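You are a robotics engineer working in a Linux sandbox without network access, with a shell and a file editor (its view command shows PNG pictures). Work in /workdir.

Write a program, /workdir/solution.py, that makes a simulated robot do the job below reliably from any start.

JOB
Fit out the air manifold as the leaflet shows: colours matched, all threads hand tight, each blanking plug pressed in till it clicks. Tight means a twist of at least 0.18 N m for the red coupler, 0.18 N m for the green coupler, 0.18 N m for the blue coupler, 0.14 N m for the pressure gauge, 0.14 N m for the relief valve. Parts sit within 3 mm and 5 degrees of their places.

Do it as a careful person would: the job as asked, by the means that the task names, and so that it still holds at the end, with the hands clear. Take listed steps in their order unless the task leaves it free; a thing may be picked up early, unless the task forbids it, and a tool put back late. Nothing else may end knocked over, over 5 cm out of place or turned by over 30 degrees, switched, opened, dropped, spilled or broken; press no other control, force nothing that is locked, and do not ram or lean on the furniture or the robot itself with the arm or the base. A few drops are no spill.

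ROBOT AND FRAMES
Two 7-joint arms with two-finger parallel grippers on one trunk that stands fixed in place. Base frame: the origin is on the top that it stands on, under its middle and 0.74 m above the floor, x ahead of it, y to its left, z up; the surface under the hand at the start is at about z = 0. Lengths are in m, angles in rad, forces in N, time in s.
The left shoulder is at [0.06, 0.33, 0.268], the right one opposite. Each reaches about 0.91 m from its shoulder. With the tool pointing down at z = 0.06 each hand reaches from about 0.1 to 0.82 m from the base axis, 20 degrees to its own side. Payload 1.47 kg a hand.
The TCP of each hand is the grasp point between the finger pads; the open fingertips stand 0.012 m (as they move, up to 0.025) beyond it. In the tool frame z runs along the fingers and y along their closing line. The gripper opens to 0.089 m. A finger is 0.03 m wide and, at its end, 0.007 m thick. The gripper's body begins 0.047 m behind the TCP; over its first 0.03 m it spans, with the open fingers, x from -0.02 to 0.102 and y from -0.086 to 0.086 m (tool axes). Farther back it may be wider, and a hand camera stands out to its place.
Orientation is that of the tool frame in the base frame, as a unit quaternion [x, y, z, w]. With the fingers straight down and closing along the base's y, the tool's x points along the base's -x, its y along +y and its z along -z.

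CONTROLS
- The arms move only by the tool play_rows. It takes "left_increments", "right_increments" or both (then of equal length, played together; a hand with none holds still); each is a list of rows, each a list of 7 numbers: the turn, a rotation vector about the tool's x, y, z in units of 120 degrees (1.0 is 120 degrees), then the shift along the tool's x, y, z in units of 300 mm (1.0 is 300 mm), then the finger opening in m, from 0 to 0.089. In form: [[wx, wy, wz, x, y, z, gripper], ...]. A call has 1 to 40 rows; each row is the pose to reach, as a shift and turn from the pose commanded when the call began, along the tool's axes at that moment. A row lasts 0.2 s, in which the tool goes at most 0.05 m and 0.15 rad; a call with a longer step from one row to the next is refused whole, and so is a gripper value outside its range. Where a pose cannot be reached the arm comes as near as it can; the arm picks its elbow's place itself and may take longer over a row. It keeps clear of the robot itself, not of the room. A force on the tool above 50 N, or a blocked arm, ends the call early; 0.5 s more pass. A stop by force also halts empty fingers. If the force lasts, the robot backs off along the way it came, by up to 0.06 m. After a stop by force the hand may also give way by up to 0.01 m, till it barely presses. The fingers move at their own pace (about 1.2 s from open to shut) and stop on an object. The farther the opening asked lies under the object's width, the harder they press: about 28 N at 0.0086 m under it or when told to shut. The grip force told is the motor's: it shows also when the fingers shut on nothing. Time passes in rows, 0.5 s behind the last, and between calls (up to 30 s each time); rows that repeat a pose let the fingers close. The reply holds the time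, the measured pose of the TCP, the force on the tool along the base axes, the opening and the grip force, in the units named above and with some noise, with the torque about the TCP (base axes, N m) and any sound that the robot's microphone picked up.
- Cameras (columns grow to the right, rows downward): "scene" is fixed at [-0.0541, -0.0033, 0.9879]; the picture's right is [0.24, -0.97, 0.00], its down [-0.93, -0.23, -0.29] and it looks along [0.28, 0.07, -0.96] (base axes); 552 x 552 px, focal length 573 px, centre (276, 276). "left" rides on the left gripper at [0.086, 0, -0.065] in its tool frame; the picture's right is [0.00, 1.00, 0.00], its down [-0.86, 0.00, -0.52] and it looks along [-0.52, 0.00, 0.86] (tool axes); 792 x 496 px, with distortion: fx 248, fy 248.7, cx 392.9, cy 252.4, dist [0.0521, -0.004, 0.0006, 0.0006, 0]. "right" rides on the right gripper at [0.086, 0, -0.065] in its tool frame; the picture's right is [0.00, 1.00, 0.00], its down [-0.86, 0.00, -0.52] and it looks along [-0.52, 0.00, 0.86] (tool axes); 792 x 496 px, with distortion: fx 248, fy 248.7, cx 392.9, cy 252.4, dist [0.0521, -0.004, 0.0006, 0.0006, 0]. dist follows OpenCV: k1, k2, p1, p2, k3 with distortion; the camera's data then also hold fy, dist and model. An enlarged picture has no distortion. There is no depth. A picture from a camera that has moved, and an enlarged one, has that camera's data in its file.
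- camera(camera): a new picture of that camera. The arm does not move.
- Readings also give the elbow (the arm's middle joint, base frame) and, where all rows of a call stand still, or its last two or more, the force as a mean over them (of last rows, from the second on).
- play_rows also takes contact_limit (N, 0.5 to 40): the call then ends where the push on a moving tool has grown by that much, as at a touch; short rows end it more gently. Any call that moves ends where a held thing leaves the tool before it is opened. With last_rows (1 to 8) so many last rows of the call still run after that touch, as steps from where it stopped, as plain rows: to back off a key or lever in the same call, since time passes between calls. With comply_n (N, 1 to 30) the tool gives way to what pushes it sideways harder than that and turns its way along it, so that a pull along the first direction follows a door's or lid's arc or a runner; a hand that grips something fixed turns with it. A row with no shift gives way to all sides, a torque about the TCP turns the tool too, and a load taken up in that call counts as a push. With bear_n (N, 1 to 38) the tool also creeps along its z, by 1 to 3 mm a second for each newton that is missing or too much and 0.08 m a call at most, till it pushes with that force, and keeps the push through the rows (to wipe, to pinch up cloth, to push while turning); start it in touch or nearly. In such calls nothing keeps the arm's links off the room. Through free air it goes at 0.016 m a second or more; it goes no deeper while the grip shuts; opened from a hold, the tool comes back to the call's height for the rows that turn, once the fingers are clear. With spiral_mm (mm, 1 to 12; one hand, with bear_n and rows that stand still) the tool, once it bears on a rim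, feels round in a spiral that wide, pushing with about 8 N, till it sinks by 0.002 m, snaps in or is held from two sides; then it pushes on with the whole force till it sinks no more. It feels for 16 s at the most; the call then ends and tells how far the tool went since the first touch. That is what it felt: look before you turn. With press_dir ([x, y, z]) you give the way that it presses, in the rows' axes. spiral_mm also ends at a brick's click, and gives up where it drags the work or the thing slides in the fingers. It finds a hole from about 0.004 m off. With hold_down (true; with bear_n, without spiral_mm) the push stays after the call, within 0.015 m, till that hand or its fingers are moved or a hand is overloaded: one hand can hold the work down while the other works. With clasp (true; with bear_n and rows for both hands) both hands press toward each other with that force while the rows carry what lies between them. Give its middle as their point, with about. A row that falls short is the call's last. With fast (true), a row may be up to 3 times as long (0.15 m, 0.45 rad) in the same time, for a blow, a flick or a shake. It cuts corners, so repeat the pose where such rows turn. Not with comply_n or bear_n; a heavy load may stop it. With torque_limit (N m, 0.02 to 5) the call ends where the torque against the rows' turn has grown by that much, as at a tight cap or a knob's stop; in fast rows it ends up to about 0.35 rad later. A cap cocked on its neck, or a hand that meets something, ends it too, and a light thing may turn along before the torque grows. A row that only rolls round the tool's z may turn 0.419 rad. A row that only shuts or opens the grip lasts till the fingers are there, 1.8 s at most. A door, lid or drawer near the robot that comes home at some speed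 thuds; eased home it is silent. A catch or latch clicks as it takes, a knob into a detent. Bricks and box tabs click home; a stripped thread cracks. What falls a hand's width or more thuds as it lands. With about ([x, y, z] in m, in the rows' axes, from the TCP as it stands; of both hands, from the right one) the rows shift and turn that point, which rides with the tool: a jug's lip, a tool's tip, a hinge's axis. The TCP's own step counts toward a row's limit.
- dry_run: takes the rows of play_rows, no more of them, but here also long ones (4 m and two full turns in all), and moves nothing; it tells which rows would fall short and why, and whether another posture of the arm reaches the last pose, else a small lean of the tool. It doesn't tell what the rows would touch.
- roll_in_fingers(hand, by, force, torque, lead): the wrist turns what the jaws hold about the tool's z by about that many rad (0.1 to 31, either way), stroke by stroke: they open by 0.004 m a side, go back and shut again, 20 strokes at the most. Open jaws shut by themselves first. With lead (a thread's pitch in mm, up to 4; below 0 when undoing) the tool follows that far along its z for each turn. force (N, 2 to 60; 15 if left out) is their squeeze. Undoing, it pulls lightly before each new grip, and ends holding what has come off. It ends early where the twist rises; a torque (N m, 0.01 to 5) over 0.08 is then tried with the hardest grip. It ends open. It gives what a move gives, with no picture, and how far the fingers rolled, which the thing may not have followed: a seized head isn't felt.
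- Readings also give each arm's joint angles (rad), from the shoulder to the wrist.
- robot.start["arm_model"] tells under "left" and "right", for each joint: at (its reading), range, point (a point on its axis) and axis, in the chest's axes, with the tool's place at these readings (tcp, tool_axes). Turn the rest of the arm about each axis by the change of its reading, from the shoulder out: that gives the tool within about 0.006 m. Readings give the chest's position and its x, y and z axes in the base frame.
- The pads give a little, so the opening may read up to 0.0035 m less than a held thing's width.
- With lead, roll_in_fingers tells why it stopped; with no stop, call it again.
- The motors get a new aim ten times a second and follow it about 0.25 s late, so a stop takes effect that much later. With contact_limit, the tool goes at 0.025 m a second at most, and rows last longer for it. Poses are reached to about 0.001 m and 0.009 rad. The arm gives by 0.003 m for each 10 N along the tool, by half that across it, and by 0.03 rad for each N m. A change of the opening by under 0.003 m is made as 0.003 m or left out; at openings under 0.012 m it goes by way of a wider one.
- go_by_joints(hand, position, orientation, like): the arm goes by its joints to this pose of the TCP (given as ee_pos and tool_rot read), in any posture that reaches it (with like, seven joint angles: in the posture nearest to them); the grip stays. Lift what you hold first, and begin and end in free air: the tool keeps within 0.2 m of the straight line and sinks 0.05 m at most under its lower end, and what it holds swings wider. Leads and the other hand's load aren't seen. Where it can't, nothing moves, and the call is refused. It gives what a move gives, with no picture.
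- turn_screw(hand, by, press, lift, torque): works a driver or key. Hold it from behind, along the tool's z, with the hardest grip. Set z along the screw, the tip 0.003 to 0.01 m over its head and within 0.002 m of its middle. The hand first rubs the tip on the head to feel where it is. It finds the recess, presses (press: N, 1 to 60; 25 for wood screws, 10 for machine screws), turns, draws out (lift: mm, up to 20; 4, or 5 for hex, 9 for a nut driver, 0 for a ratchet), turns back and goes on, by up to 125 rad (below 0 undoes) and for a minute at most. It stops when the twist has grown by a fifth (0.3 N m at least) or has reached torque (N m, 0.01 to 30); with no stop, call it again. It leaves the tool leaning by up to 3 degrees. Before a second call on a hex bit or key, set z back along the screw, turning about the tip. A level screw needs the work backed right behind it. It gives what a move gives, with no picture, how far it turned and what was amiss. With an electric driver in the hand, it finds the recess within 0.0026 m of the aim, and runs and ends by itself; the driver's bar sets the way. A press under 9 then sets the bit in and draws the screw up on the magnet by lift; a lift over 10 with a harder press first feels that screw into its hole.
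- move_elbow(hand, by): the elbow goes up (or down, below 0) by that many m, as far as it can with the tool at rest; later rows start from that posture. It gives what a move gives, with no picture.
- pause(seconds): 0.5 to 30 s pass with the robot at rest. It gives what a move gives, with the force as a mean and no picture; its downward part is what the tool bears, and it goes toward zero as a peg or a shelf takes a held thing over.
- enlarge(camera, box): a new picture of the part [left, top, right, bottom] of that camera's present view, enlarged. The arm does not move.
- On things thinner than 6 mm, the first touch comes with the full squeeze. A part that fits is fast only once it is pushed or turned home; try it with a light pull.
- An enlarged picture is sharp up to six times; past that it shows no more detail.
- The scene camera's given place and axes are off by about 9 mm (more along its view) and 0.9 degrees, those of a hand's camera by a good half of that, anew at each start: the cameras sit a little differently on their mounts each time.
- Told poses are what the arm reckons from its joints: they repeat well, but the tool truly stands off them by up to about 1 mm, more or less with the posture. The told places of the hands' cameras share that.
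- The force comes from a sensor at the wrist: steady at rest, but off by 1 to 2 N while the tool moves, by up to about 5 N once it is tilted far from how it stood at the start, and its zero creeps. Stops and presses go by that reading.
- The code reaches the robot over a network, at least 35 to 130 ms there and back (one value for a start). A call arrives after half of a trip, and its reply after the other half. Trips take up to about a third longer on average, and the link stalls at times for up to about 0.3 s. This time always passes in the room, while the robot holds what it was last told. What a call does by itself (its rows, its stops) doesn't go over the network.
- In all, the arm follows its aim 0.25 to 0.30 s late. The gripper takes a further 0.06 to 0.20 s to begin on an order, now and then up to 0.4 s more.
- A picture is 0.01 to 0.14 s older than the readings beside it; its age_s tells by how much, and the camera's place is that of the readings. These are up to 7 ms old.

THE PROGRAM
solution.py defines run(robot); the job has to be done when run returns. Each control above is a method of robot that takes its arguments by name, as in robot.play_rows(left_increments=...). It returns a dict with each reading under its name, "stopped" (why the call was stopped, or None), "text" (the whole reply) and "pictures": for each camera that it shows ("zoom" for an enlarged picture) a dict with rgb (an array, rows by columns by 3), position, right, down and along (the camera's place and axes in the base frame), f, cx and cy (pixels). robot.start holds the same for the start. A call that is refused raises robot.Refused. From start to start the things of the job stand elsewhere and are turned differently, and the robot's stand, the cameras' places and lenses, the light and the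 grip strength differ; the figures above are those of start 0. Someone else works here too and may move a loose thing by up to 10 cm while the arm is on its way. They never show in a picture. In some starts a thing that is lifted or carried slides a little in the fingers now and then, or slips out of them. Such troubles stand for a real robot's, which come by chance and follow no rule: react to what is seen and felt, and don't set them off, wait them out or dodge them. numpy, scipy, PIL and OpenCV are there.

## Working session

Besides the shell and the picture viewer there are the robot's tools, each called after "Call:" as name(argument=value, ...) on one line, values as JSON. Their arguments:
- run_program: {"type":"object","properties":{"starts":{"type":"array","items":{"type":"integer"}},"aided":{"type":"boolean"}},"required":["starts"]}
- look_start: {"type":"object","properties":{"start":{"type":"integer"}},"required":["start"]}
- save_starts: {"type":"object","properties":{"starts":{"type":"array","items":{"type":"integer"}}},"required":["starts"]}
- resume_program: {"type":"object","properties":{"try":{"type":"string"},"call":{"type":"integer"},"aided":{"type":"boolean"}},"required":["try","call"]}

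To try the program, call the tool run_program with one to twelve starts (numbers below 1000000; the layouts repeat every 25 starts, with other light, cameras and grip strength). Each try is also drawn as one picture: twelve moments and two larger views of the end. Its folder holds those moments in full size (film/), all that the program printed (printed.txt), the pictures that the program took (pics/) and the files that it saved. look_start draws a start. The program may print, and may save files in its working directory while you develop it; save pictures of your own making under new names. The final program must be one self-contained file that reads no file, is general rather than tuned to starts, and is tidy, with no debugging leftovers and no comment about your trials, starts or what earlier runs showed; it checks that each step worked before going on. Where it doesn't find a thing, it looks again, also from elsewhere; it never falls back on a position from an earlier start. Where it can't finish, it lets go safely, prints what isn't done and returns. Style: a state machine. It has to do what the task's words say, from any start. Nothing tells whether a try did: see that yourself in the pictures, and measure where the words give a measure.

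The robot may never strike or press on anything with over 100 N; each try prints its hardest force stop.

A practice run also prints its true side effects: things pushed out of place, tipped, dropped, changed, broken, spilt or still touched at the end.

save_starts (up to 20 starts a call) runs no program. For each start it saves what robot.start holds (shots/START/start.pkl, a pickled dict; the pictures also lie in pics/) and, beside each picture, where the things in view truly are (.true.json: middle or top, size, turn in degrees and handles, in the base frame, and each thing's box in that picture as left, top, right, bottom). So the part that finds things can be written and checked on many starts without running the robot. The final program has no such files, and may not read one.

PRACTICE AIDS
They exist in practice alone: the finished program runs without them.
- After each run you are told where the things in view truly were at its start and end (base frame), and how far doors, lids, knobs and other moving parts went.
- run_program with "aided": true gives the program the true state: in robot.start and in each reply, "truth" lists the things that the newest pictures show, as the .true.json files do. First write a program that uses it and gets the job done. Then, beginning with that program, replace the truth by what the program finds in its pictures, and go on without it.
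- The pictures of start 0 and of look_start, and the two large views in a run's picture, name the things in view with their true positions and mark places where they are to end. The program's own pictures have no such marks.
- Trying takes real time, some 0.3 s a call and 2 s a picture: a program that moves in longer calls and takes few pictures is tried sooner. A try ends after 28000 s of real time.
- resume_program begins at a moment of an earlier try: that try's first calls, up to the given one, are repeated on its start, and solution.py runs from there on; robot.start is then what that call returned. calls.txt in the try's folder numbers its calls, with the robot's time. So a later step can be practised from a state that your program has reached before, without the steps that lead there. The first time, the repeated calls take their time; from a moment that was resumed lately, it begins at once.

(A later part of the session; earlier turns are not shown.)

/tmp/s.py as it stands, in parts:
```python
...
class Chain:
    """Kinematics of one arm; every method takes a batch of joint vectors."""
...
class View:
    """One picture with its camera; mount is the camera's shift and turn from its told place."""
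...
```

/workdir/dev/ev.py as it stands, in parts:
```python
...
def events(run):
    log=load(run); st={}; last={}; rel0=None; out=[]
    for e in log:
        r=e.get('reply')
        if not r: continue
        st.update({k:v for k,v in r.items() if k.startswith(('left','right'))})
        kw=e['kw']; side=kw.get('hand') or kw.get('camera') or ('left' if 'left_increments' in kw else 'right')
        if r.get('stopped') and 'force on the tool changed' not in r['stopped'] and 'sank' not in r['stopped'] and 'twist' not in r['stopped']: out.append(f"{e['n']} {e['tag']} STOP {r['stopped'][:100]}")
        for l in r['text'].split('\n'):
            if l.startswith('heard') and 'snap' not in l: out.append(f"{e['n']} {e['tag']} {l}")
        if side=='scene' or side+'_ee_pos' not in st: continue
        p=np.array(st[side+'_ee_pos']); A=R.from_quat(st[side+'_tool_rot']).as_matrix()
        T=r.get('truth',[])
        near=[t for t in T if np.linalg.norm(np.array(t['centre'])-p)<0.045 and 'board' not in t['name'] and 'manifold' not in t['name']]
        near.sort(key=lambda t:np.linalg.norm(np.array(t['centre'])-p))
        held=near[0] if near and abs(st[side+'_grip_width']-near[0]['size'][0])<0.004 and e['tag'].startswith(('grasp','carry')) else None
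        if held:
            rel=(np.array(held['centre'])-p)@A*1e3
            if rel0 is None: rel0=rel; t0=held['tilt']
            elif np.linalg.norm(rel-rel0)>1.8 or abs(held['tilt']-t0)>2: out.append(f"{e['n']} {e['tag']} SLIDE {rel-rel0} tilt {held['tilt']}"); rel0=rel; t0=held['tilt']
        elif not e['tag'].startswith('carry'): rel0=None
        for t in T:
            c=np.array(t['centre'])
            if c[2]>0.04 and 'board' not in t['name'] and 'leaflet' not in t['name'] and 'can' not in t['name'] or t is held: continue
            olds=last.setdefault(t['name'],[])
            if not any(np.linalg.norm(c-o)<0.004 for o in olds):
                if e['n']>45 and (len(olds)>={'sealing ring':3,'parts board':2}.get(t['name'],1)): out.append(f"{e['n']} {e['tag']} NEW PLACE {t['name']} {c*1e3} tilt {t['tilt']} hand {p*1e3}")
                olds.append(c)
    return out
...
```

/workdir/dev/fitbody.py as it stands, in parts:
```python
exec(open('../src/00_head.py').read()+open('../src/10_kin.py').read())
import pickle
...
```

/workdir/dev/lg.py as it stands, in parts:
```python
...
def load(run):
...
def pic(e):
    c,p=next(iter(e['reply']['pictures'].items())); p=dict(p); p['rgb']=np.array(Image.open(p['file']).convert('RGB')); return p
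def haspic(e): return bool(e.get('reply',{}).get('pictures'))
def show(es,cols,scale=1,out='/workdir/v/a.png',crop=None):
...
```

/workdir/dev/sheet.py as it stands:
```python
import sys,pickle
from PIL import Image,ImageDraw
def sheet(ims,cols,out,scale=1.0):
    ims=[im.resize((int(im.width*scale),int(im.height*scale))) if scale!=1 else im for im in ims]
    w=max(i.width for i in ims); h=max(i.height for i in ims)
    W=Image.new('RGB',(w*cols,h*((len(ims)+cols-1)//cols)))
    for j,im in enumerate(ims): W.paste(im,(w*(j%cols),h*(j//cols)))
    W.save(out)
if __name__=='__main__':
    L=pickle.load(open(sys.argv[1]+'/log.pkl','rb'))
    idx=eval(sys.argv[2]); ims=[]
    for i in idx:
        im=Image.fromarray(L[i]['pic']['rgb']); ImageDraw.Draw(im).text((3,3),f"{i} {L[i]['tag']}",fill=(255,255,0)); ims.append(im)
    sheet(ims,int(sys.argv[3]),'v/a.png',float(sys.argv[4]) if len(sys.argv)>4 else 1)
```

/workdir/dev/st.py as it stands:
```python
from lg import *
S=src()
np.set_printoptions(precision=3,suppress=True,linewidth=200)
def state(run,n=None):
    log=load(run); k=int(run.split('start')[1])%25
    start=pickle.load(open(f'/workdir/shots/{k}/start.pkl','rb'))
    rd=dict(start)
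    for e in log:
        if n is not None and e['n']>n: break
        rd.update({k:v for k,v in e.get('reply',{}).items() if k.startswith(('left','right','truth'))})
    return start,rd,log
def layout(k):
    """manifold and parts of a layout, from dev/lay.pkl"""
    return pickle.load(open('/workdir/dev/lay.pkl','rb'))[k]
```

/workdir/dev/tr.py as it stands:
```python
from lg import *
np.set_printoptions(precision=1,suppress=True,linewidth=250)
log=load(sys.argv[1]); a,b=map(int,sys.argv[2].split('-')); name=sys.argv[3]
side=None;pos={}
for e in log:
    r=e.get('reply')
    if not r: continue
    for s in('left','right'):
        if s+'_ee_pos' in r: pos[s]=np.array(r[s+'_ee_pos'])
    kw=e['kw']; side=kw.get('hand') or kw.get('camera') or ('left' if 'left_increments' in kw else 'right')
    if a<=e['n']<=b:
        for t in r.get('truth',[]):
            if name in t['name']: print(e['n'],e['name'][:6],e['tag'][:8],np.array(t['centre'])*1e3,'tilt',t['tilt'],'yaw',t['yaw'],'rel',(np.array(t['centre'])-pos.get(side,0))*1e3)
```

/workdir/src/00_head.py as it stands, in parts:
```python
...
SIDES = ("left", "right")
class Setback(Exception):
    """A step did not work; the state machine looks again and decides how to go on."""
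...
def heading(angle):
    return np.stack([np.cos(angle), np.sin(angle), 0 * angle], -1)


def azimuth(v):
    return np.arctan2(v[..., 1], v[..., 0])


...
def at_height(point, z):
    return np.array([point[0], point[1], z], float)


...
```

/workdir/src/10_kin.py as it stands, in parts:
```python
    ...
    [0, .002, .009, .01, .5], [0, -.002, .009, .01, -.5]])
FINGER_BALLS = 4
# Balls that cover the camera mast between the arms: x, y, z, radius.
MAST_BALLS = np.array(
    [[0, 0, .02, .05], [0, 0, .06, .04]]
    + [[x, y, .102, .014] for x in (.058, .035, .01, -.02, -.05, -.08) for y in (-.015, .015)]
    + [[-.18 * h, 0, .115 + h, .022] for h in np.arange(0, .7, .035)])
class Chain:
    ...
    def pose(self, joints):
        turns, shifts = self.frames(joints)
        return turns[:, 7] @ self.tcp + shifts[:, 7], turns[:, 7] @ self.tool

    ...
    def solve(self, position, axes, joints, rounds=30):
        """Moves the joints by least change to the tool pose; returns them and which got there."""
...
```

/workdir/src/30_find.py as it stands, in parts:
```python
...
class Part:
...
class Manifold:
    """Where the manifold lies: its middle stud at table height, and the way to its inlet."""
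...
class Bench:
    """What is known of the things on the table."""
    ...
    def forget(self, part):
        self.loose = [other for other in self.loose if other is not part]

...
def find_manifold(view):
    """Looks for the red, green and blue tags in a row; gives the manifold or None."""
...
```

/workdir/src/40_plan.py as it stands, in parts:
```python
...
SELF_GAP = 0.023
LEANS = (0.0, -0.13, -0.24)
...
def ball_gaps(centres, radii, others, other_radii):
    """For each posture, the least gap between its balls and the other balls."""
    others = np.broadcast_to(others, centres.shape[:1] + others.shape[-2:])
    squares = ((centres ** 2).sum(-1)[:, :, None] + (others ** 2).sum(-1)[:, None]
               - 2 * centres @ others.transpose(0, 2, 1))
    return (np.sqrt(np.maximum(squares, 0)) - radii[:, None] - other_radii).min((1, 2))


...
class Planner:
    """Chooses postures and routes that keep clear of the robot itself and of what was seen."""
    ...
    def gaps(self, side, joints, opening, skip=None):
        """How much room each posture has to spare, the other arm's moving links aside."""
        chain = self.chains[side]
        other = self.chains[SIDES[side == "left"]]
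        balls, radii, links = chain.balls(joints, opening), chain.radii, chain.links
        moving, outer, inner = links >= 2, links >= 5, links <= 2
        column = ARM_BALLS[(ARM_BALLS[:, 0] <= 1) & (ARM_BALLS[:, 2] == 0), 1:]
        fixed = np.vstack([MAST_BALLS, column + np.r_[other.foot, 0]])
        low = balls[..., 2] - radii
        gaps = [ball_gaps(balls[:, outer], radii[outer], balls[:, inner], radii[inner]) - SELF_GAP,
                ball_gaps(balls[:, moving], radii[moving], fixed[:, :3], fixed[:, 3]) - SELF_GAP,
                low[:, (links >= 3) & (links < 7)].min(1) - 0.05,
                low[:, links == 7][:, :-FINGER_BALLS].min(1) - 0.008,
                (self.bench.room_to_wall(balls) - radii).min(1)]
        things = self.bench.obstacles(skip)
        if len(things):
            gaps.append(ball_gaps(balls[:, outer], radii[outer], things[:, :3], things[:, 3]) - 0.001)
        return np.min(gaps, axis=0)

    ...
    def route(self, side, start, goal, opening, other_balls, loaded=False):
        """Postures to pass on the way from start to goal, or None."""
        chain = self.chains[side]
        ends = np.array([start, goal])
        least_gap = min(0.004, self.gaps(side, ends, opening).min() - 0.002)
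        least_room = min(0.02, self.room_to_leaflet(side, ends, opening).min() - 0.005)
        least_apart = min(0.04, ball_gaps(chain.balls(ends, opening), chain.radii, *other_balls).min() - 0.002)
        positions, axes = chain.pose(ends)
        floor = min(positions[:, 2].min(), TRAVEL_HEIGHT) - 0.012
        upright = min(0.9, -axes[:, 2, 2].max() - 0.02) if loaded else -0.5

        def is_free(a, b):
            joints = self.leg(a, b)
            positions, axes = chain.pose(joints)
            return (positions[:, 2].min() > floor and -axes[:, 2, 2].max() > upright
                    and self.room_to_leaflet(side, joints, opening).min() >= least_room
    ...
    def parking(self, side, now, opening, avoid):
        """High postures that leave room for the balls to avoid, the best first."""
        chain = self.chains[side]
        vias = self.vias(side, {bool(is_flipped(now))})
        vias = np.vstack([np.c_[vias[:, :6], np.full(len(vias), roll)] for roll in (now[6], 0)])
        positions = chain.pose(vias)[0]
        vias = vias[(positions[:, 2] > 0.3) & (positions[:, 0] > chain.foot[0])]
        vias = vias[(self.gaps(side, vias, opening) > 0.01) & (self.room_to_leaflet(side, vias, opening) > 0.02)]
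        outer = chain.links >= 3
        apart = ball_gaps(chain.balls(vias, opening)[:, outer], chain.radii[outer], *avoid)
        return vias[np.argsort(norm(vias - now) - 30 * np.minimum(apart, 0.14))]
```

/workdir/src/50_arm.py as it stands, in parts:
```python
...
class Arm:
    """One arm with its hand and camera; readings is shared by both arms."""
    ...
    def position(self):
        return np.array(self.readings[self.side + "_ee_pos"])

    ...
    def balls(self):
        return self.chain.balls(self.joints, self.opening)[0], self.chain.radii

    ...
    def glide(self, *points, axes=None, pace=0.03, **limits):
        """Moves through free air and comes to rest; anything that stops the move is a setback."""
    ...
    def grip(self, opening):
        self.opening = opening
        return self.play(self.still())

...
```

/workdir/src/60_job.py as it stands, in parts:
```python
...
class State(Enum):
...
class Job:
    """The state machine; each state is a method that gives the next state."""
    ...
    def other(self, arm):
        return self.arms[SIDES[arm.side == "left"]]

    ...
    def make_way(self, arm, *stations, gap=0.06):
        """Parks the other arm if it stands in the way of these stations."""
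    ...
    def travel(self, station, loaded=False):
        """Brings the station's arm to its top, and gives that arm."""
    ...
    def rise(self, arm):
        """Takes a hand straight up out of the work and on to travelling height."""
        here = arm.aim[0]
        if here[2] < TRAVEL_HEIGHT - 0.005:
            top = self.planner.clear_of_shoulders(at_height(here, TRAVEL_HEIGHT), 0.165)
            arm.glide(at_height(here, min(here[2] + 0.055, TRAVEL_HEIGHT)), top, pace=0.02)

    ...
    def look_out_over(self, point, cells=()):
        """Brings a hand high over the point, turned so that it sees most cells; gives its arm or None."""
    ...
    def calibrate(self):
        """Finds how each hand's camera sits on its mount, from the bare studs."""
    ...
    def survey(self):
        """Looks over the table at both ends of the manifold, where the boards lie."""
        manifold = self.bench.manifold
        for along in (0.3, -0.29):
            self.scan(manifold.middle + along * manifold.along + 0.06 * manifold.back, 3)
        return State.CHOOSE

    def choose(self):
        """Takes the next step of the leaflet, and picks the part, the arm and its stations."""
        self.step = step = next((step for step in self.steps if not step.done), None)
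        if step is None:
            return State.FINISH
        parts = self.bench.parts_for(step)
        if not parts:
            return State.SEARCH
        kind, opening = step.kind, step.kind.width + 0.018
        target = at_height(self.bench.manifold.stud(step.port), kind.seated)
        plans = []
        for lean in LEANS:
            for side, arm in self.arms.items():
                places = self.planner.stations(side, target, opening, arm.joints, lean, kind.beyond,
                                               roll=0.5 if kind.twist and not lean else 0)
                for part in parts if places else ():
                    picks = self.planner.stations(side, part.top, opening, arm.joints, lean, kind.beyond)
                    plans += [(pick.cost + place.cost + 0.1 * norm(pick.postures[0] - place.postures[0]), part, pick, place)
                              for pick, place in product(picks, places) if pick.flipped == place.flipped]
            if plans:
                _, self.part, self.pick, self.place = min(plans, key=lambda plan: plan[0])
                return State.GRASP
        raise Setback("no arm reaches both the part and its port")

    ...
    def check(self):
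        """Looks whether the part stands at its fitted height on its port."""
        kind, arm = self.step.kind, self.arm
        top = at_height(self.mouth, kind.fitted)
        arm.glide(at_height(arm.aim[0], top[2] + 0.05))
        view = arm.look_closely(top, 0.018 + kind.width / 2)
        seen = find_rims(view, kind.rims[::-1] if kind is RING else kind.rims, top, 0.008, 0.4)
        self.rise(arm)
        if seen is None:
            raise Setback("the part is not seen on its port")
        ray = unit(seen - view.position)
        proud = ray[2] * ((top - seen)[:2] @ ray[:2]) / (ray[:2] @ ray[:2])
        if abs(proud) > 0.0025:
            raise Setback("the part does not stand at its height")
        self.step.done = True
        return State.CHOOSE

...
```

```bash
cd /workdir/dev && python3 ev.py 023; cat > rf.py <<'E'
from st import *
for run in sorted(glob.glob('/workdir/runs/'+sys.argv[1]+'*')):
    run=os.path.basename(run); start,rd,log=state(run)
    ch={s:S.Chain(start,s) for s in S.SIDES}; b=S.Bench(); P=S.Planner(ch,b); rd=dict(start); prev=-9
    for e in log:
        if 'refused' in e:
            if e['n']==prev and len(sys.argv)<3: continue
            prev=e['n']
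            s=e['kw']['hand']; o=S.SIDES[s=='left']; q=np.array(rd[s+'_joint angles']); g=np.array(e['kw']['like']); qo=np.array(rd[o+'_joint angles'])
            ob=ch[o].balls(qo,.04)[0],ch[o].radii; leg=np.linspace(q,g,5)
            print(run[-7:],e['n'],e['tag'][:12],s,np.array(rd[s+'_ee_pos']),'->',np.array(e['kw']['position']),'other',np.array(rd[o+'_ee_pos']),'apart',S.ball_gaps(ch[s].balls(leg,.04),ch[s].radii,*ob),'gaps',P.gaps(s,leg,.04)); print('    ',q,g)
        rd.update({k:v for k,v in e.get('reply',{}).items() if k.startswith(('left','right'))})
E
python3 rf.py 023
```

```text
11 | 117 carry green sealing ring SLIDE [ 0.  0. -0.] tilt 4
11 | 118 carry green sealing ring SLIDE [0. 0. 0.] tilt 0
11 | 142 carry blue sealing ring SLIDE [-0. -1. -0.] tilt 18
11 | 143 carry blue sealing ring SLIDE [-0.  1.  1.] tilt 14
11 | 144 carry blue sealing ring SLIDE [ 0. -0. -1.] tilt 0
11 | 269 carry valve relief valve SLIDE [-0.  1.  0.] tilt 4
11 | 270 carry valve relief valve SLIDE [-0. -0. -1.] tilt 0
23 | 119 carry green sealing ring SLIDE [-1.  0. -0.] tilt 4
23 | 120 carry green sealing ring SLIDE [-1.  0.  1.] tilt 0
23 | 143 carry blue sealing ring SLIDE [ 1.  0. -7.] tilt 0
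7 | 147 carry blue sealing ring SLIDE [ 1.  1. -0.] tilt 8
7 | 148 carry blue sealing ring SLIDE [-1. -1.  0.] tilt 0
7 | 193 grasp green coupler STOP stopped in row 7 (right hand): the held thing left the tool; the commanded pose is now the measured 
7 | 193 grasp green coupler NEW PLACE green coupler [ 363. -457.   19.] tilt 90 hand [ 350. -413.  190.]
9 | 99 carry red sealing ring SLIDE [1. 1. 0.] tilt 0
9 | 146 carry blue sealing ring SLIDE [-1. -1. -0.] tilt 4
9 | 147 carry blue sealing ring SLIDE [-0.  0.  0.] tilt 0
_start2 107 carry red se right [0.203 0.101 0.251] -> [0.215 0.274 0.195] other [0.294 0.518 0.32 ] apart [ 0.084  0.052  0.024 -0.    -0.006] gaps [0.128 0.098 0.073 0.046 0.027]
     [ 1.189 -0.066  0.056  2.051  0.016  1.157 -0.021] [ 1.319  0.557  0.     1.371 -0.     1.214 -0.356]
_start2 108 carry red se right [0.21  0.163 0.244] -> [0.215 0.221 0.225] other [0.294 0.518 0.32 ] apart [0.044 0.035 0.024 0.015 0.007] gaps [0.089 0.081 0.073 0.063 0.054]
     [ 1.194  0.145  0.08   1.82   0.     1.18  -0.127] [ 1.276  0.35   0.019  1.597  0.005  1.195 -0.244]
_start2 110 carry red se right [0.214 0.203 0.233] -> [0.215 0.221 0.225] other [0.294 0.518 0.32 ] apart [0.017 0.015 0.012 0.009 0.007] gaps [0.065 0.063 0.06  0.057 0.054]
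     [ 1.197  0.286  0.099  1.663 -0.016  1.194 -0.187] [ 1.276  0.35   0.019  1.597  0.005  1.195 -0.244]
start23 254 grasp valve  left [ 0.236 -0.055  0.279] -> [ 0.217 -0.278  0.195] other [ 0.221 -0.584  0.32 ] apart [ 0.137  0.09   0.047  0.011 -0.018] gaps [0.175 0.151 0.104 0.059 0.022]
     [ 0.965 -0.187  0.133  2.094  0.093  1.232  0.045] [ 1.319  0.574 -0.     1.345 -0.     1.223  0.062]
start23 256 grasp valve  left [ 0.236 -0.209  0.241] -> [ 0.217 -0.278  0.195] other [ 0.22  -0.584  0.32 ] apart [ 0.025  0.011 -0.003 -0.014 -0.018] gaps [0.074 0.059 0.045 0.033 0.022]
     [1.176 0.319 0.075 1.593 0.019 1.227 0.065] [ 1.319  0.574 -0.     1.345 -0.     1.223  0.062]
_start5 203 grasp blue c left [0.376 0.087 0.275] -> [ 0.172 -0.143  0.195] other [ 0.36  -0.336  0.32 ] apart [ 0.263  0.209  0.164  0.08  -0.002] gaps [0.166 0.17  0.174 0.109 0.041]
     [ 0.648 -0.264  0.007  2.178  0.003  1.229 -1.384] [ 1.339  0.088  0.     2.035 -0.     1.019 -1.174]
_start5 205 grasp blue c left [ 0.263 -0.081  0.225] -> [ 0.172 -0.143  0.195] other [ 0.36  -0.336  0.32 ] apart [ 0.108  0.08   0.052  0.024 -0.002] gaps [0.135 0.109 0.084 0.06  0.041]
     [ 0.955 -0.028  0.154  2.08   0.007  1.096 -1.246] [ 1.339  0.088  0.     2.035 -0.     1.019 -1.174]
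_start5 208 grasp blue c left [ 0.196 -0.13   0.203] -> [ 0.172 -0.143  0.195] other [ 0.36  -0.336  0.32 ] apart [ 0.023  0.016  0.01   0.004 -0.002] gaps [0.059 0.054 0.049 0.045 0.041]
     [ 1.038  0.066  0.25   2.039 -0.016  1.045 -1.175] [ 1.339  0.088  0.     2.035 -0.     1.019 -1.174]
_start6 87 grasp red se right [ 0.357 -0.003  0.327] -> [0.176 0.213 0.195] other [0.342 0.433 0.4  ] apart [0.301 0.236 0.163 0.084 0.002] gaps [0.18  0.188 0.189 0.115 0.037]
     [ 0.775 -0.133  0.052  1.904  0.009  1.367  1.154] [ 1.36   0.309 -0.     1.741  0.     1.091  1.36 ]
_start6 88 grasp red se right [0.291 0.117 0.267] -> [0.176 0.213 0.195] other [0.342 0.433 0.4  ] apart [0.163 0.125 0.085 0.044 0.002] gaps [0.184 0.156 0.116 0.076 0.037]
     [ 0.895  0.094  0.206  1.817 -0.014  1.239  1.271] [ 1.36   0.309 -0.     1.741  0.     1.091  1.36 ]
_start6 92 grasp red se right [0.203 0.197 0.21 ] -> [0.176 0.213 0.195] other [0.342 0.433 0.4  ] apart [0.036 0.028 0.019 0.011 0.003] gaps [0.069 0.061 0.053 0.045 0.037]
     [ 1.239  0.265  0.072  1.758 -0.012  1.121  1.353] [ 1.36   0.309 -0.     1.741  0.     1.091  1.36 ]
_start8 105 grasp green  right [ 0.492 -0.102  0.347] -> [0.22  0.291 0.195] other [0.293 0.518 0.32 ] apart [0.406 0.343 0.237 0.119 0.002] gaps [0.083 0.108 0.159 0.158 0.03 ]
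     [ 0.368  0.038  0.124  1.653 -0.009  1.454 -0.538] [ 1.318  0.63  -0.     1.254  0.     1.257 -0.567]
_start8 107 grasp green  right [0.363 0.185 0.256] -> [0.22  0.291 0.195] other [0.294 0.518 0.321] apart [0.159 0.119 0.078 0.038 0.002] gaps [0.176 0.158 0.115 0.072 0.03 ]
     [ 0.984  0.435  0.065  1.386 -0.014  1.323 -0.548] [ 1.318  0.63  -0.     1.254  0.     1.257 -0.567]
_start8 110 grasp green  right [0.261 0.268 0.211] -> [0.22  0.291 0.195] other [0.294 0.518 0.321] apart [0.039 0.029 0.02  0.011 0.002] gaps [0.073 0.062 0.051 0.041 0.03 ]
     [ 1.208  0.583  0.052  1.286 -0.024  1.274 -0.546] [ 1.318  0.63  -0.     1.254  0.     1.257 -0.567]
_start9 215 grasp blue c left [0.14  0.041 0.22 ] -> [ 0.172 -0.167  0.195] other [ 0.294 -0.519  0.32 ] apart [ 0.182  0.132  0.08   0.031 -0.003] gaps [0.029 0.049 0.084 0.08  0.031]
     [ 1.286 -0.588  0.012  2.594  0.007  1.136 -1.381] [ 1.348  0.161 -0.     1.942 -0.     1.038 -1.374]
_start9 217 grasp blue c left [ 0.164 -0.098  0.221] -> [ 0.172 -0.167  0.195] other [ 0.294 -0.519  0.32 ] apart [ 0.045  0.03   0.016  0.004 -0.003] gaps [0.096 0.079 0.062 0.046 0.031]
     [ 1.281 -0.086  0.049  2.155  0.009  1.073 -1.377] [ 1.348  0.161 -0.     1.942 -0.     1.038 -1.374]
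_start9 218 grasp blue c left [ 0.167 -0.122  0.215] -> [ 0.17  -0.145  0.206] other [ 0.294 -0.518  0.32 ] apart [0.024 0.019 0.015 0.011 0.008] gaps [0.072 0.067 0.062 0.057 0.051]
     [ 1.281  0.     0.056  2.08   0.003  1.063 -1.368] [ 1.326  0.079  0.016  2.013  0.003  1.05  -1.375]
```

```bash
cd /workdir/dev && python3 tr.py 023_start23 136-150 'sealing' | awk '$0 !~ / 48\.\]/' | head -16; python3 tr.py 022_start18 110-120 'sealing' | grep -v ' 48\.\]' | grep -v ' 15\.\]'; python3 calls.py 023_start7 186-200; python3 calls.py 023_start12 77-90;  python3 calls.py 023_start1 0-30 | tail -8
```

```text
136 enlarg grasp bl [271. 377.  15.] tilt 0 yaw -121.0 rel [ -0.5   0.4 -50.9]
137 play_r grasp bl [271. 377.  15.] tilt 0 yaw -121.0 rel [ -1.    0.3 -46.9]
138 play_r grasp bl [271. 377.  15.] tilt 0 yaw -121.0 rel [ -1.2   0.7 -20.8]
139 play_r grasp bl [271. 377.  15.] tilt 0 yaw -121.0 rel [ -1.2   0.7 -20.8]
140 enlarg grasp bl [271. 377.  15.] tilt 0 yaw -121.0 rel [ -1.2   0.7 -20.8]
141 play_r grasp bl [272. 377.  35.] tilt 0 yaw -121.0 rel [ -0.5   0.4 -20.5]
142 play_r grasp bl [271. 377. 175.] tilt 0 yaw -110.0 rel [ -0.9   0.9 -20.5]
143 go_by_ carry bl [195. -42. 181.] tilt 0 yaw -171.0 rel [ -0.3   0.4 -13.8]
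144 play_r carry bl [196. -41.  93.] tilt 0 yaw -171.0 rel [  0.5   0.7 -13.9]
145 enlarg carry bl [196. -41.  93.] tilt 0 yaw -171.0 rel [  0.5   0.7 -13.9]
146 enlarg carry bl [196. -41.  93.] tilt 0 yaw -171.0 rel [  0.5   0.7 -13.9]
147 play_r seat blu [195. -41.  71.] tilt 0 yaw -171.0 rel [ -0.4   0.8 -14.7]
148 play_r seat blu [195. -41.  53.] tilt 0 yaw -171.0 rel [ -0.2   1.4 -14.1]
112 play_r grasp gr [ 243. -205.   36.] tilt 0 yaw -102.0 rel [ -0.5   0.6 -19.7]
113 play_r grasp gr [ 243. -206.  175.] tilt 0 yaw -102.0 rel [ -0.2  -0.3 -19.9]
114 go_by_ carry gr [ 243. -206.  175.] tilt 0 yaw -102.0 rel [-117.   129.4 -224.9]
115 go_by_ carry gr [194.  22. 178.] tilt 0 yaw -128.0 rel [ -0.6   0.7 -17. ]
116 play_r carry gr [194.  21.  89.] tilt 0 yaw -128.0 rel [ -0.7   0.  -17.7]
117 enlarg carry gr [194.  21.  89.] tilt 0 yaw -128.0 rel [ -0.7   0.  -17.7]
118 enlarg carry gr [194.  21.  89.] tilt 0 yaw -128.0 rel [ -0.7   0.  -17.7]
119 play_r seat gre [194.  21.  68.] tilt 0 yaw -128.0 rel [ -0.7   0.8 -17.6]
120 play_r seat gre [194.  20.  50.] tilt 0 yaw -128.0 rel [ -0.8   0.  -17.5]
186 grasp green  r play_r  6r [ -0.6   0.6 104. ] -> [ 349.8 -413.8   90.8] F [-0.2 -0.1  0.4] w 45.2 t 307.3 
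188 grasp green  r play_r  3r [ 0.2 -0.3  4. ] -> [ 350.2 -413.9   86.9] F [-0.1  0.   0.3] w 45.2 t 308.8 
189 grasp green  r play_r {'contact_limit': 5} 13r [ 0. -0. 44.] -> [ 350.6 -413.9   42.7] F [0.2 0.  0.1] w 45.2 t 312.1 
190 grasp green  r play_r  1r [0 0 0] -> [ 350.6 -413.9   42.8] F [0.3 0.  0.4] w 26.5 t 313.6 
192 grasp green  r play_r  7r [ -0.   0. -20.] -> [ 350.2 -414.    62.8] F [ 0.1  0.2 -1.1] w 26.5 t 315.8 
193 grasp green  r play_r  9r [  -0.    0. -132.] -> [ 350.1 -413.4  190. ] F [-0.1  0.1  0.1] w 16.4 t 317.7 stopped in row 7 (right hand): the held thing left the tool
194 recover gree r pause {'seconds': 2}  -> [ 350.1 -413.4  190. ] F [-0.1  0.   0. ] w 16.4 t 320.3 
78 grasp red se r go_by_   -> [ 342.5 -432.6  399.8] F [ 0.1 -0.2 -0.2] w 88.8 t 72.9 
79 grasp red se l play_r  1r [0 0 0] -> [300.1 317.6 339.7] F [ 0.6 -0.2 -0.3] w 42.4 t 74.5 
80 grasp red se l go_by_   -> [378.1  63.5 319.1] F [ 0.5 -0.8 -0.1] w 42.4 t 76.2 
81 grasp red se l go_by_   -> [ 192.7 -229.   194.9] F [0.5 0.1 0.2] w 42.4 t 78.5 
83 grasp red se l play_r  7r [ -8.3  16.2 129.5] -> [ 190.7 -230.3  189.9] F [ 0.2 -0.1  0.3] w 42.4 t 80.2 
84 grasp red se l play_r  7r [ -8.2  15.7 124.4] -> [ 190.4 -230.4  188.7] F [ 0.2 -0.1  0.1] w 42.4 t 81.0 
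85 recover red  r pause {'seconds': 2}  -> [ 342.6 -432.1  399.8] F [ 0.4  0.  -0.2] w 88.8 t 83.6 
5 calibrate  l go_by_   -> [201.4 -79.7 195.1] F [-0.1  0.  -0.1] w 88.9 t 8.0 
6 calibrate  l play_r  3r [ 0. -0. 15.] -> [201.6 -78.7 179.9] F [-0.1  0.   0.1] w 88.9 t 9.3 
10 calibrate  l play_r  11r [0. 0. 0.] -> [202.1 -78.8 179.9] F [-0.1 -0.1  0.1] w 88.9 t 12.8 
14 calibrate  l play_r  5r [-0.  0. 70.] -> [201.6 -78.7 110.2] F [-0.1  0.  -0.1] w 88.9 t 14.9 
18 calibrate  l play_r  11r [ 0. -0. -0.] -> [201.7 -78.7 110.1] F [0.  0.  0.1] w 88.9 t 18.2 
22 calibrate  l play_r  11r [0. 0. 0.] -> [202.  -78.6 109.8] F [-0.1 -0.1 -0.2] w 88.9 t 21.7 
25 calibrate  l play_r  11r [ 59.1 -10.5 -40. ] -> [ 221.4 -135.8  150.1] F [ 0.  -0.1 -0.3] w 88.9 t 24.9 
29 calibrate  l play_r  6r [  0.   0. -45.] -> [ 221.4 -135.5  195.1] F [-0.1  0.   0. ] w 88.9 t 27.3 
```

```bash
cd /workdir/dev && python3 - <<'E'
from lg import *
l7=load('023_start7'); l11=load('023_start11')
es=[e for e in l7 if haspic(e)][-2:]+[e for e in l11 if haspic(e) and e['tag'].startswith('check')][-3:-2]+[e for e in l11 if haspic(e) and e['tag'].startswith('check') and e['name']=='enlarge'][-1:]
print([(e['n'],e['tag']) for e in es])
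show(es,2,0.9)
E
```

```text
[(195, 'recover green coupler'), (196, 'recover green coupler'), (282, 'check valve relief valve'), (341, 'check green blanking plug')]
```

View /workdir/v/a.png

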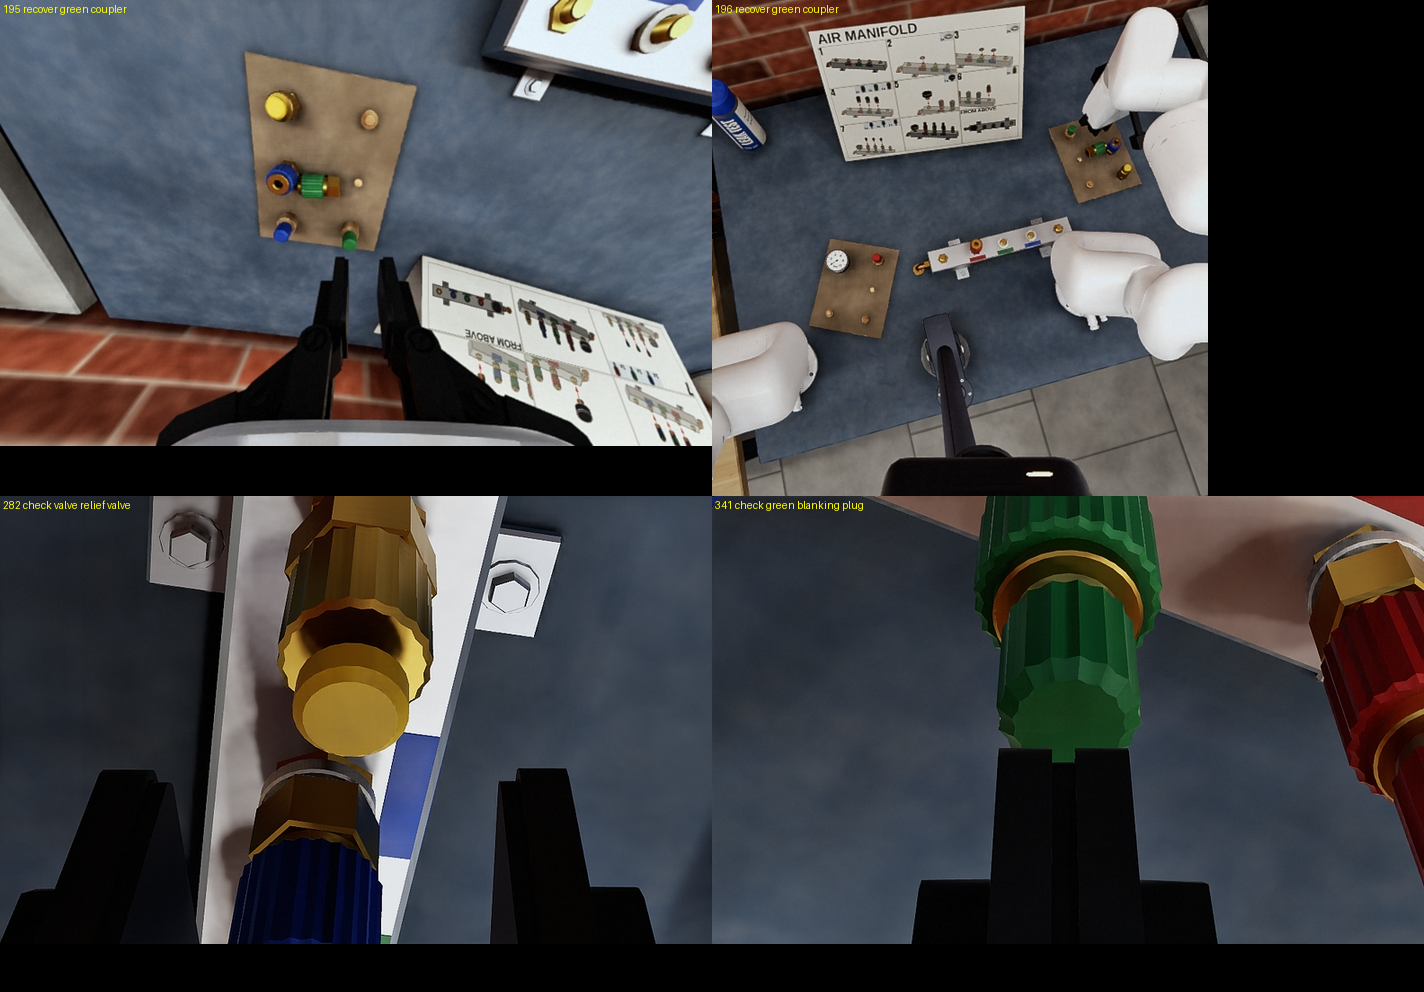

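```bash
cd /workdir/dev && python3 - <<'E'
from st import *
lay=pickle.load(open('lay.pkl','rb'))
for k in range(25):
    st=lay[k]['studs']; 
    if st is None or len(st)<5: print(k,st); continue
    d=st[0]-st[4]; print(k,st[2][:2],round(np.degrees(np.arctan2(d[1],d[0]))),len(lay[k]['parts']),end=' | ')
print()
start,rd,log=state('023_start1')
print(rd['left_ee_pos'],rd['left_joint angles'],rd['right_ee_pos'],rd['right_joint angles'])
E
python3 calls.py 023_start1 0-6; cat layouts.py | head -30
```

```text
0 [0.189 0.023] 91 11 | 1 None
2 [0.2   0.229] 90 10 | 3 [0.205 0.039] 91 11 | 4 [0.201 0.009] 90 11 | 5 [0.184 0.113] 90 11 | 6 [ 0.193 -0.059] 90 11 | 7 [ 0.198 -0.174] 90 11 | 8 [0.196 0.027] 91 11 | 9 [0.192 0.12 ] 90 11 | 10 [0.182 0.009] 90 11 | 11 [0.203 0.001] 90 11 | 12 [0.194 0.019] 89 11 | 13 [0.218 0.035] 89 11 | 14 None
15 [0.194 0.02 ] 90 11 | 16 [0.178 0.035] 91 11 | 17 [0.217 0.023] 90 11 | 18 [0.192 0.029] 94 11 | 19 [0.193 0.235] 89 11 | 20 [0.192 0.118] 88 11 | 21 None
22 [0.195 0.039] 90 11 | 23 [0.208 0.006] 90 11 | 24 [ 0.201 -0.177] 90 10 | 
[0.2214, -0.1355, 0.1951] [1.094, 0.112, 0.148, 2.005, -0.021, 1.028, -1.26] [0.3937, -0.5045, 0.3396] [-1.073, -0.398, 0.476, 2.063, 0.18, 1.436, 2.485]
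1 orient  l play_r  3r [ 0.   0.  -6.2] -> [461.5 -23.8 340.2] F [-0.1  0.  -0.2] w 88.9 t 1.2 
2 orient  r play_r  3r [ 0.  -0.  -9.5] -> [ 393.8 -504.6  339.7] F [0.  0.3 0.2] w 88.9 t 2.5 
3 orient  l go_by_   -> [270.1 150.1 339.4] F [0.1 0.1 0.2] w 88.9 t 4.8 
5 calibrate  l go_by_   -> [201.4 -79.7 195.1] F [-0.1  0.  -0.1] w 88.9 t 8.0 
6 calibrate  l play_r  3r [ 0. -0. 15.] -> [201.6 -78.7 179.9] F [-0.1  0.   0.1] w 88.9 t 9.3 
from cam import *
import pickle,json
np.set_printoptions(precision=3,suppress=True,linewidth=200)
def tags(v):
    hsv=cv2.cvtColor(v.rgb,cv2.COLOR_RGB2HSV).astype(int); h,s,val=hsv[...,0],hsv[...,1],hsv[...,2]
    out={}
    for n,m in dict(r=((h<6)|(h>170))&(s>110),g=(h>45)&(h<85)&(s>70),b=(h>105)&(h<128)&(s>110)).items():
        k,lab,st,ce=cv2.connectedComponentsWithStats((m&(val>40)).astype(np.uint8))
        out[n]=[v.on_plane(ce[i],0.04) for i in range(1,k) if 6<st[i,4]<3000]
    best=None
    for r in out['r']:
        for g in out['g']:
            if abs(np.linalg.norm(r-g)-0.0625)>0.012: continue
            for b in out['b']:
                e=np.linalg.norm(r+b-2*g)+abs(np.linalg.norm(r-g)-0.0625)
                if e<0.015 and g[0]<0.4 and r[1]>b[1] and (best is None or e<best[0]): best=(e,g,(r-b)/np.linalg.norm(r-b))
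    return best
LAY={}
for i in range(25):
    d=pickle.load(open(f'../shots/{i}/start.pkl','rb')); th={}
    for c in ('scene','left','right'):
        for t in json.load(open(f'../shots/{i}/pics/000_{c}.true.json'))['things']: th[(t['name'],tuple(t['centre']))]=t
    b=None
    for c in ('scene','left','right'):
        b=b or tags(View(d['pictures'][c]))
    st=None
    if b:
        u=b[2]; n=np.array([u[1],-u[0],0]); g=b[1]+0.018*n; st=np.array([g+u*k for k in (0.135,0.0625,0,-0.0625,-0.135)])
    parts=[(t['name'],np.array(t['centre'])) for t in th.values() if t['name'] not in('leaflet','parts board','can of leak finder')]
    LAY[i]=dict(studs=st,parts=parts)
```

View /workdir/runs/023_start1/film.png

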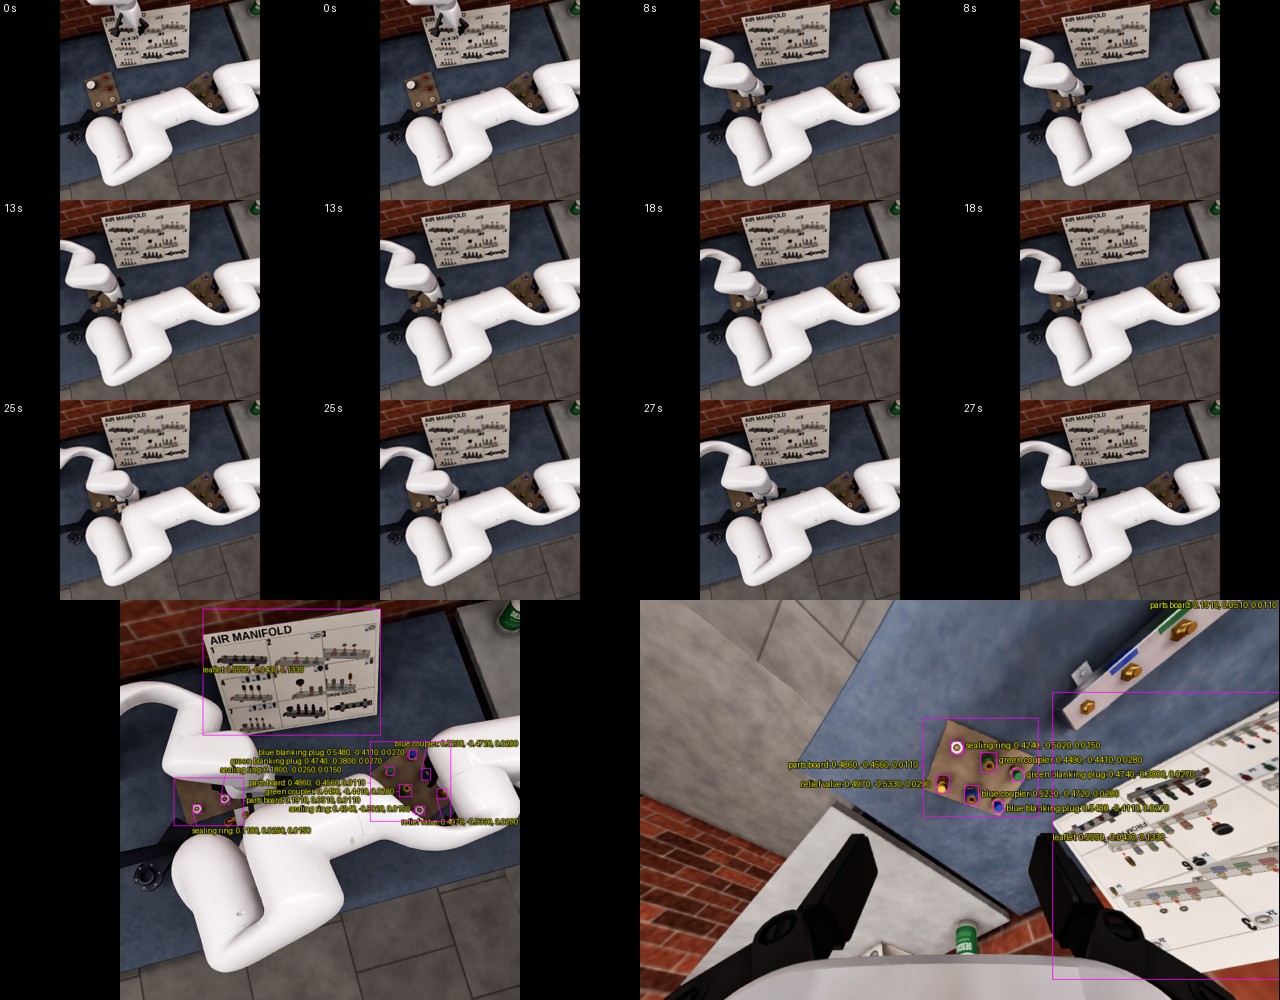

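```bash
cd /workdir && python3 - <<'E'
p='src/40_plan.py'; s=open(p).read()
s=s.replace('''        fixed = np.vstack([MAST_BALLS, column + np.r_[other.foot, 0]])
''','''        fixed = np.vstack([MAST_BALLS, np.vstack([column, SHOULDER_SWEEP]) + np.r_[other.foot, 0]])
''')
s=s.replace('''        least_apart = min(0.04, ball_gaps(chain.balls(ends, opening), chain.radii, *other_balls).min() - 0.002)
''','''        apart = ball_gaps(chain.balls(ends, opening), chain.radii, *other_balls)
        if apart[1] < SELF_GAP:
            return None
        least_apart = min(0.04, apart.min() - 0.002)
''')
s=s.replace("        outer = chain.links >= 3\n        apart","        outer = chain.links >= 2\n        apart")
open(p,'w').write(s)
p='src/10_kin.py'; s=open(p).read()
s=s.replace('''FINGER_BALLS = 4
''','''FINGER_BALLS = 4
SHOULDER_SWEEP = np.array([0, 0, 0.28, 0.128])
''')
open(p,'w').write(s)
p='src/60_job.py'; s=open(p).read()
s=s.replace('''            if plans:
                _, self.part, self.pick, self.place = min(plans, key=lambda plan: plan[0])
                return State.GRASP
        raise Setback("no arm reaches both the part and its port")''','''        if not plans:
            raise Setback("no arm reaches both the part and its port")
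        _, self.part, self.pick, self.place = min(plans, key=lambda plan: plan[0])
        return State.GRASP''')
s=s.replace('''        arm.glide(at_height(arm.aim[0], top[2] + 0.05))
''','''        arm.glide(at_height(arm.aim[0], top[2] + 0.05))
        if arm.opening < 0.03:
            arm.grip(0.04)
''')
open(p,'w').write(s)
E
cat > dev/mock.py <<'E'
"""kinematic stand-in for the robot: tests choices and routes without the simulator"""
from st import *
import time,json
from scipy.spatial.transform import Rotation as R
MAN=json.load(open('/workdir/dev/man.json')) if os.path.exists('/workdir/dev/man.json') else {}
def manifold(k):
    if str(k) in MAN: x,y,a=MAN[str(k)]; return S.Manifold(np.array([x,y,0]),S.heading(np.array(a)))
    st=layout(k)['studs']
    if st is None: return None
    y=min((-0.18,-0.06,0.02,0.12,0.24),key=lambda y:abs(y-st[2][1]))
    return S.Manifold(np.array([.195,y,0]),np.array([0,1.,0]))
class Robot:
    class Refused(Exception): pass
    def __init__(s,k):
        s.start=pickle.load(open(f'/workdir/shots/{k}/start.pkl','rb')); s.ch={d:S.Chain(s.start,d) for d in S.SIDES}
        s.q={d:np.array(s.start[d+'_joint angles']) for d in S.SIDES}; s.w={d:0.089 for d in S.SIDES}; s.n=0; s.minapart=9; s.pose={d:tuple(a[0] for a in s.ch[d].pose(s.q[d])) for d in S.SIDES}
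    def reply(s,d):
        s.n+=1; (p,),(A,)=s.ch[d].pose(s.q[d]); o=S.SIDES[d=='left']
        s.minapart=min(s.minapart,S.ball_gaps(s.ch[d].balls(s.q[d],s.w[d]),s.ch[d].radii,s.ch[o].balls(s.q[o],s.w[o])[0],s.ch[o].radii)[0])
        return {'text':'','stopped':None,d+'_ee_pos':p,d+'_tool_rot':R.from_matrix(A).as_quat(),d+'_joint angles':s.q[d].copy(),d+'_grip_width':s.w[d]}
    def go_by_joints(s,hand,position,orientation,like):
        s.q[hand]=np.array(like); s.pose[hand]=np.array(position),R.from_quat(orientation).as_matrix(); return s.reply(hand)
    def play_rows(s,**kw):
        d='left' if 'left_increments' in kw else 'right'; p,A=s.pose[d]
        for r in kw[d+'_increments'][::2]+kw[d+'_increments'][-1:]:
            g=p+A@r[3:6]*.3,A@R.from_rotvec(np.array(r[:3])*S.ROW_TURN).as_matrix(); s.q[d]=s.ch[d].solve(*g,s.q[d],6)[0][0]; s.w[d]=r[6]
        s.pose[d]=g; return s.reply(d)
def parts(k):
    out=[]
    for name,c in layout(k)['parts']:
        kind=[x for x in S.KINDS if x.name in name]
        if kind: out.append(S.Part(kind[0],next((x for x in S.COLOURS if x in name),None),S.at_height(c,kind[0].heights[0])))
    return out
E
cat > dev/m1.py <<'E'
from mock import *
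def trial(k):
    M=manifold(k)
    if M is None: return
    r=Robot(k); J=S.Job(r); t0=time.time(); out=[]
    try:
        for arm in J.arms.values(): arm.glide(S.at_height(arm.position,max(arm.position[2],S.LOOKOUT_HEIGHT)))
        J.bench.manifold=M; J.look_out_over(M.middle)
        S.Arm.look_closely=lambda *a:None; S.find_parts=lambda *a:[]
        S.fit_mount=lambda *a:(np.zeros(6),M,0); out.append('cal'); J.calibrate(); out.append('sur'); J.survey()
        J.bench.loose=parts(k)
        while J.choose() is S.State.GRASP:
            kind=J.step.kind; arm=J.arms[J.pick.side]; out.append(f"{J.pick.side[0]}{'F'*J.pick.flipped}{S.LEANS.index(J.pick.lean) or ''}:{J.pick.cost+J.place.cost:.0f}")
            J.make_way(arm,J.pick,J.place); arm.grip(kind.width+0.018); J.travel(J.pick); arm.glide(*J.pick.places[1:]); J.bench.forget(J.part); J.rise(arm)
            J.travel(J.place,loaded=True); arm.glide(*J.place.places[1:]); J.bench.port_tops[J.step.port]=max(kind.seated,J.bench.port_tops[J.step.port]); J.rise(arm); J.step.done=True
    except S.Setback as e: out.append('SETBACK '+str(e))
    print(k,' '.join(out[2:] or out),f'| apart {r.minapart:.3f} calls {r.n} {time.time()-t0:.0f}s',flush=True)
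for k in map(int,sys.argv[1:]): trial(k)
E
cd dev && python3 - <<'E'
from st import *
import json
log=load('023_start1'); e=[e for e in log if e['name']=='camera'][0]; m=S.find_manifold(S.View(pic(e))); print(m)
json.dump({'1':[*m.middle[:2],float(S.azimuth(m.along))]},open('man.json','w'))
E
(OMP_NUM_THREADS=1 python3 m1.py 0 1 2 3 4 5 6 7 8 9 10 11 > /tmp/a.txt 2>&1 &  OMP_NUM_THREADS=1 python3 m1.py 12 13 15 16 17 18 19 20 22 23 24 > /tmp/b.txt 2>&1; wait); cat /tmp/a.txt /tmp/b.txt
```

```text
Manifold(middle=array([ 0.263, -0.209,  0.   ]), along=array([-0.712,  0.702, -0.   ]))
Traceback (most recent call last):
  File "/workdir/dev/m1.py", line 18, in <module>
    for k in map(int,sys.argv[1:]): trial(k)
                                    ~~~~~^^^
  File "/workdir/dev/m1.py", line 10, in trial
    S.fit_mount=lambda *a:(np.zeros(6),M,0); out.append('cal'); J.calibrate(); out.append('sur'); J.survey()
                                                                ~~~~~~~~~~~^^
  File "sol", line 1019, in calibrate
UnboundLocalError: cannot access local variable 'misfit' where it is not associated with a value
Traceback (most recent call last):
  File "/workdir/dev/m1.py", line 18, in <module>
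    for k in map(int,sys.argv[1:]): trial(k)
                                    ~~~~~^^^
  File "/workdir/dev/m1.py", line 10, in trial
    S.fit_mount=lambda *a:(np.zeros(6),M,0); out.append('cal'); J.calibrate(); out.append('sur'); J.survey()
                                                                ~~~~~~~~~~~^^
  File "sol", line 1019, in calibrate
UnboundLocalError: cannot access local variable 'misfit' where it is not associated with a value
```

```bash
cd /workdir && sed -i '/self.calibration = len/d' src/60_job.py && cd dev && (OMP_NUM_THREADS=1 python3 m1.py 0 1 2 3 4 5 6 7 8 9 10 11 > /tmp/a.txt 2>&1 &  OMP_NUM_THREADS=1 python3 m1.py 12 13 15 16 17 18 19 20 22 23 24 > /tmp/b.txt 2>&1; wait); cat /tmp/a.txt /tmp/b.txt
```

```text
0 l:2 l1:4 l2:7 l:1 r:0 r:0 l:2 l:2 l:1 r:0 r:1 | apart 0.057 calls 114 26s
1 SETBACK no free way for the right arm | apart 0.033 calls 21 3s
2 lF:14 lF:7 | apart 0.054 calls 50 7s
3 l:1 l:2 l1:4 l:1 r:0 l:1 l:2 r2:7 l:2 r:0 r:0 | apart 0.061 calls 113 26s
4 r:1 l:1 l:1 l:1 r:0 r:1 l:3 r1:4 l:2 r:1 r:1 | apart 0.080 calls 106 22s
5 l1:4 l:1 r:2 l:3 r:0 l:0 l2:7 l:1 l:3 r:0 r:0 | apart 0.048 calls 114 25s
6 l:2 SETBACK no arm reaches both the part and its port | apart 0.057 calls 39 9s
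7 r:1 l1:6 SETBACK no arm reaches both the part and its port | apart 0.056 calls 49 8s
8 l1:4 l2:7 r2:8 l:1 l:1 r1:4 l:2 rF:15 l:1 l:1 l:1 | apart 0.071 calls 121 23s
9 r:3 l1:4 lF1:18 lF:7 r:0 r1:4 lF:8 r1:5 r1:5 r:0 r:1 | apart 0.053 calls 122 27s
10 l:1 r:2 l:4 l:1 r:0 r:1 l:3 r2:7 l:2 r:1 r:1 | apart 0.053 calls 115 28s
11 r1:6 l2:7 SETBACK no arm reaches both the part and its port | apart 0.082 calls 40 10s
12 l2:7 lF2:21 rF2:20 lF:8 l:8 r1:11 l:1 rF:17 l:0 l:1 l:1 | apart 0.060 calls 142 24s
13 l1:4 r2:7 SETBACK no arm reaches both the part and its port | apart 0.060 calls 44 10s
15 l:1 l1:5 rF2:20 l:0 l:3 l2:8 l:2 rF:8 l:1 l:1 l:1 | apart 0.057 calls 125 24s
16 l:1 l:1 r:2 l:1 r:0 r:1 l:3 l:2 l:2 r:1 r:1 | apart 0.041 calls 120 23s
17 r1:4 l2:7 l2:7 l:1 r:0 r:1 l:1 r:1 l:1 r:1 r:2 | apart 0.095 calls 112 24s
18 l:1 l:1 l1:4 l:0 r:0 r:1 l:3 r2:7 l:1 r:1 r:1 | apart 0.074 calls 110 22s
19 lF:14 lF:7 r2:9 lF:8 l1:11 l:1 l2:7 l:0 l1:4 l1:4 l:1 | apart 0.040 calls 128 22s
20 l1:4 l:1 r1:4 l:2 l:1 SETBACK no arm reaches both the part and its port | apart 0.062 calls 66 16s
22 r:1 lF2:21 SETBACK no arm reaches both the part and its port | apart 0.082 calls 43 12s
23 l:1 l:2 l2:7 l:1 r:0 l:2 l:2 r2:7 l:1 r:1 r:0 | apart 0.057 calls 121 29s
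24 r:1 l:3 | apart 0.029 calls 51 9s
```

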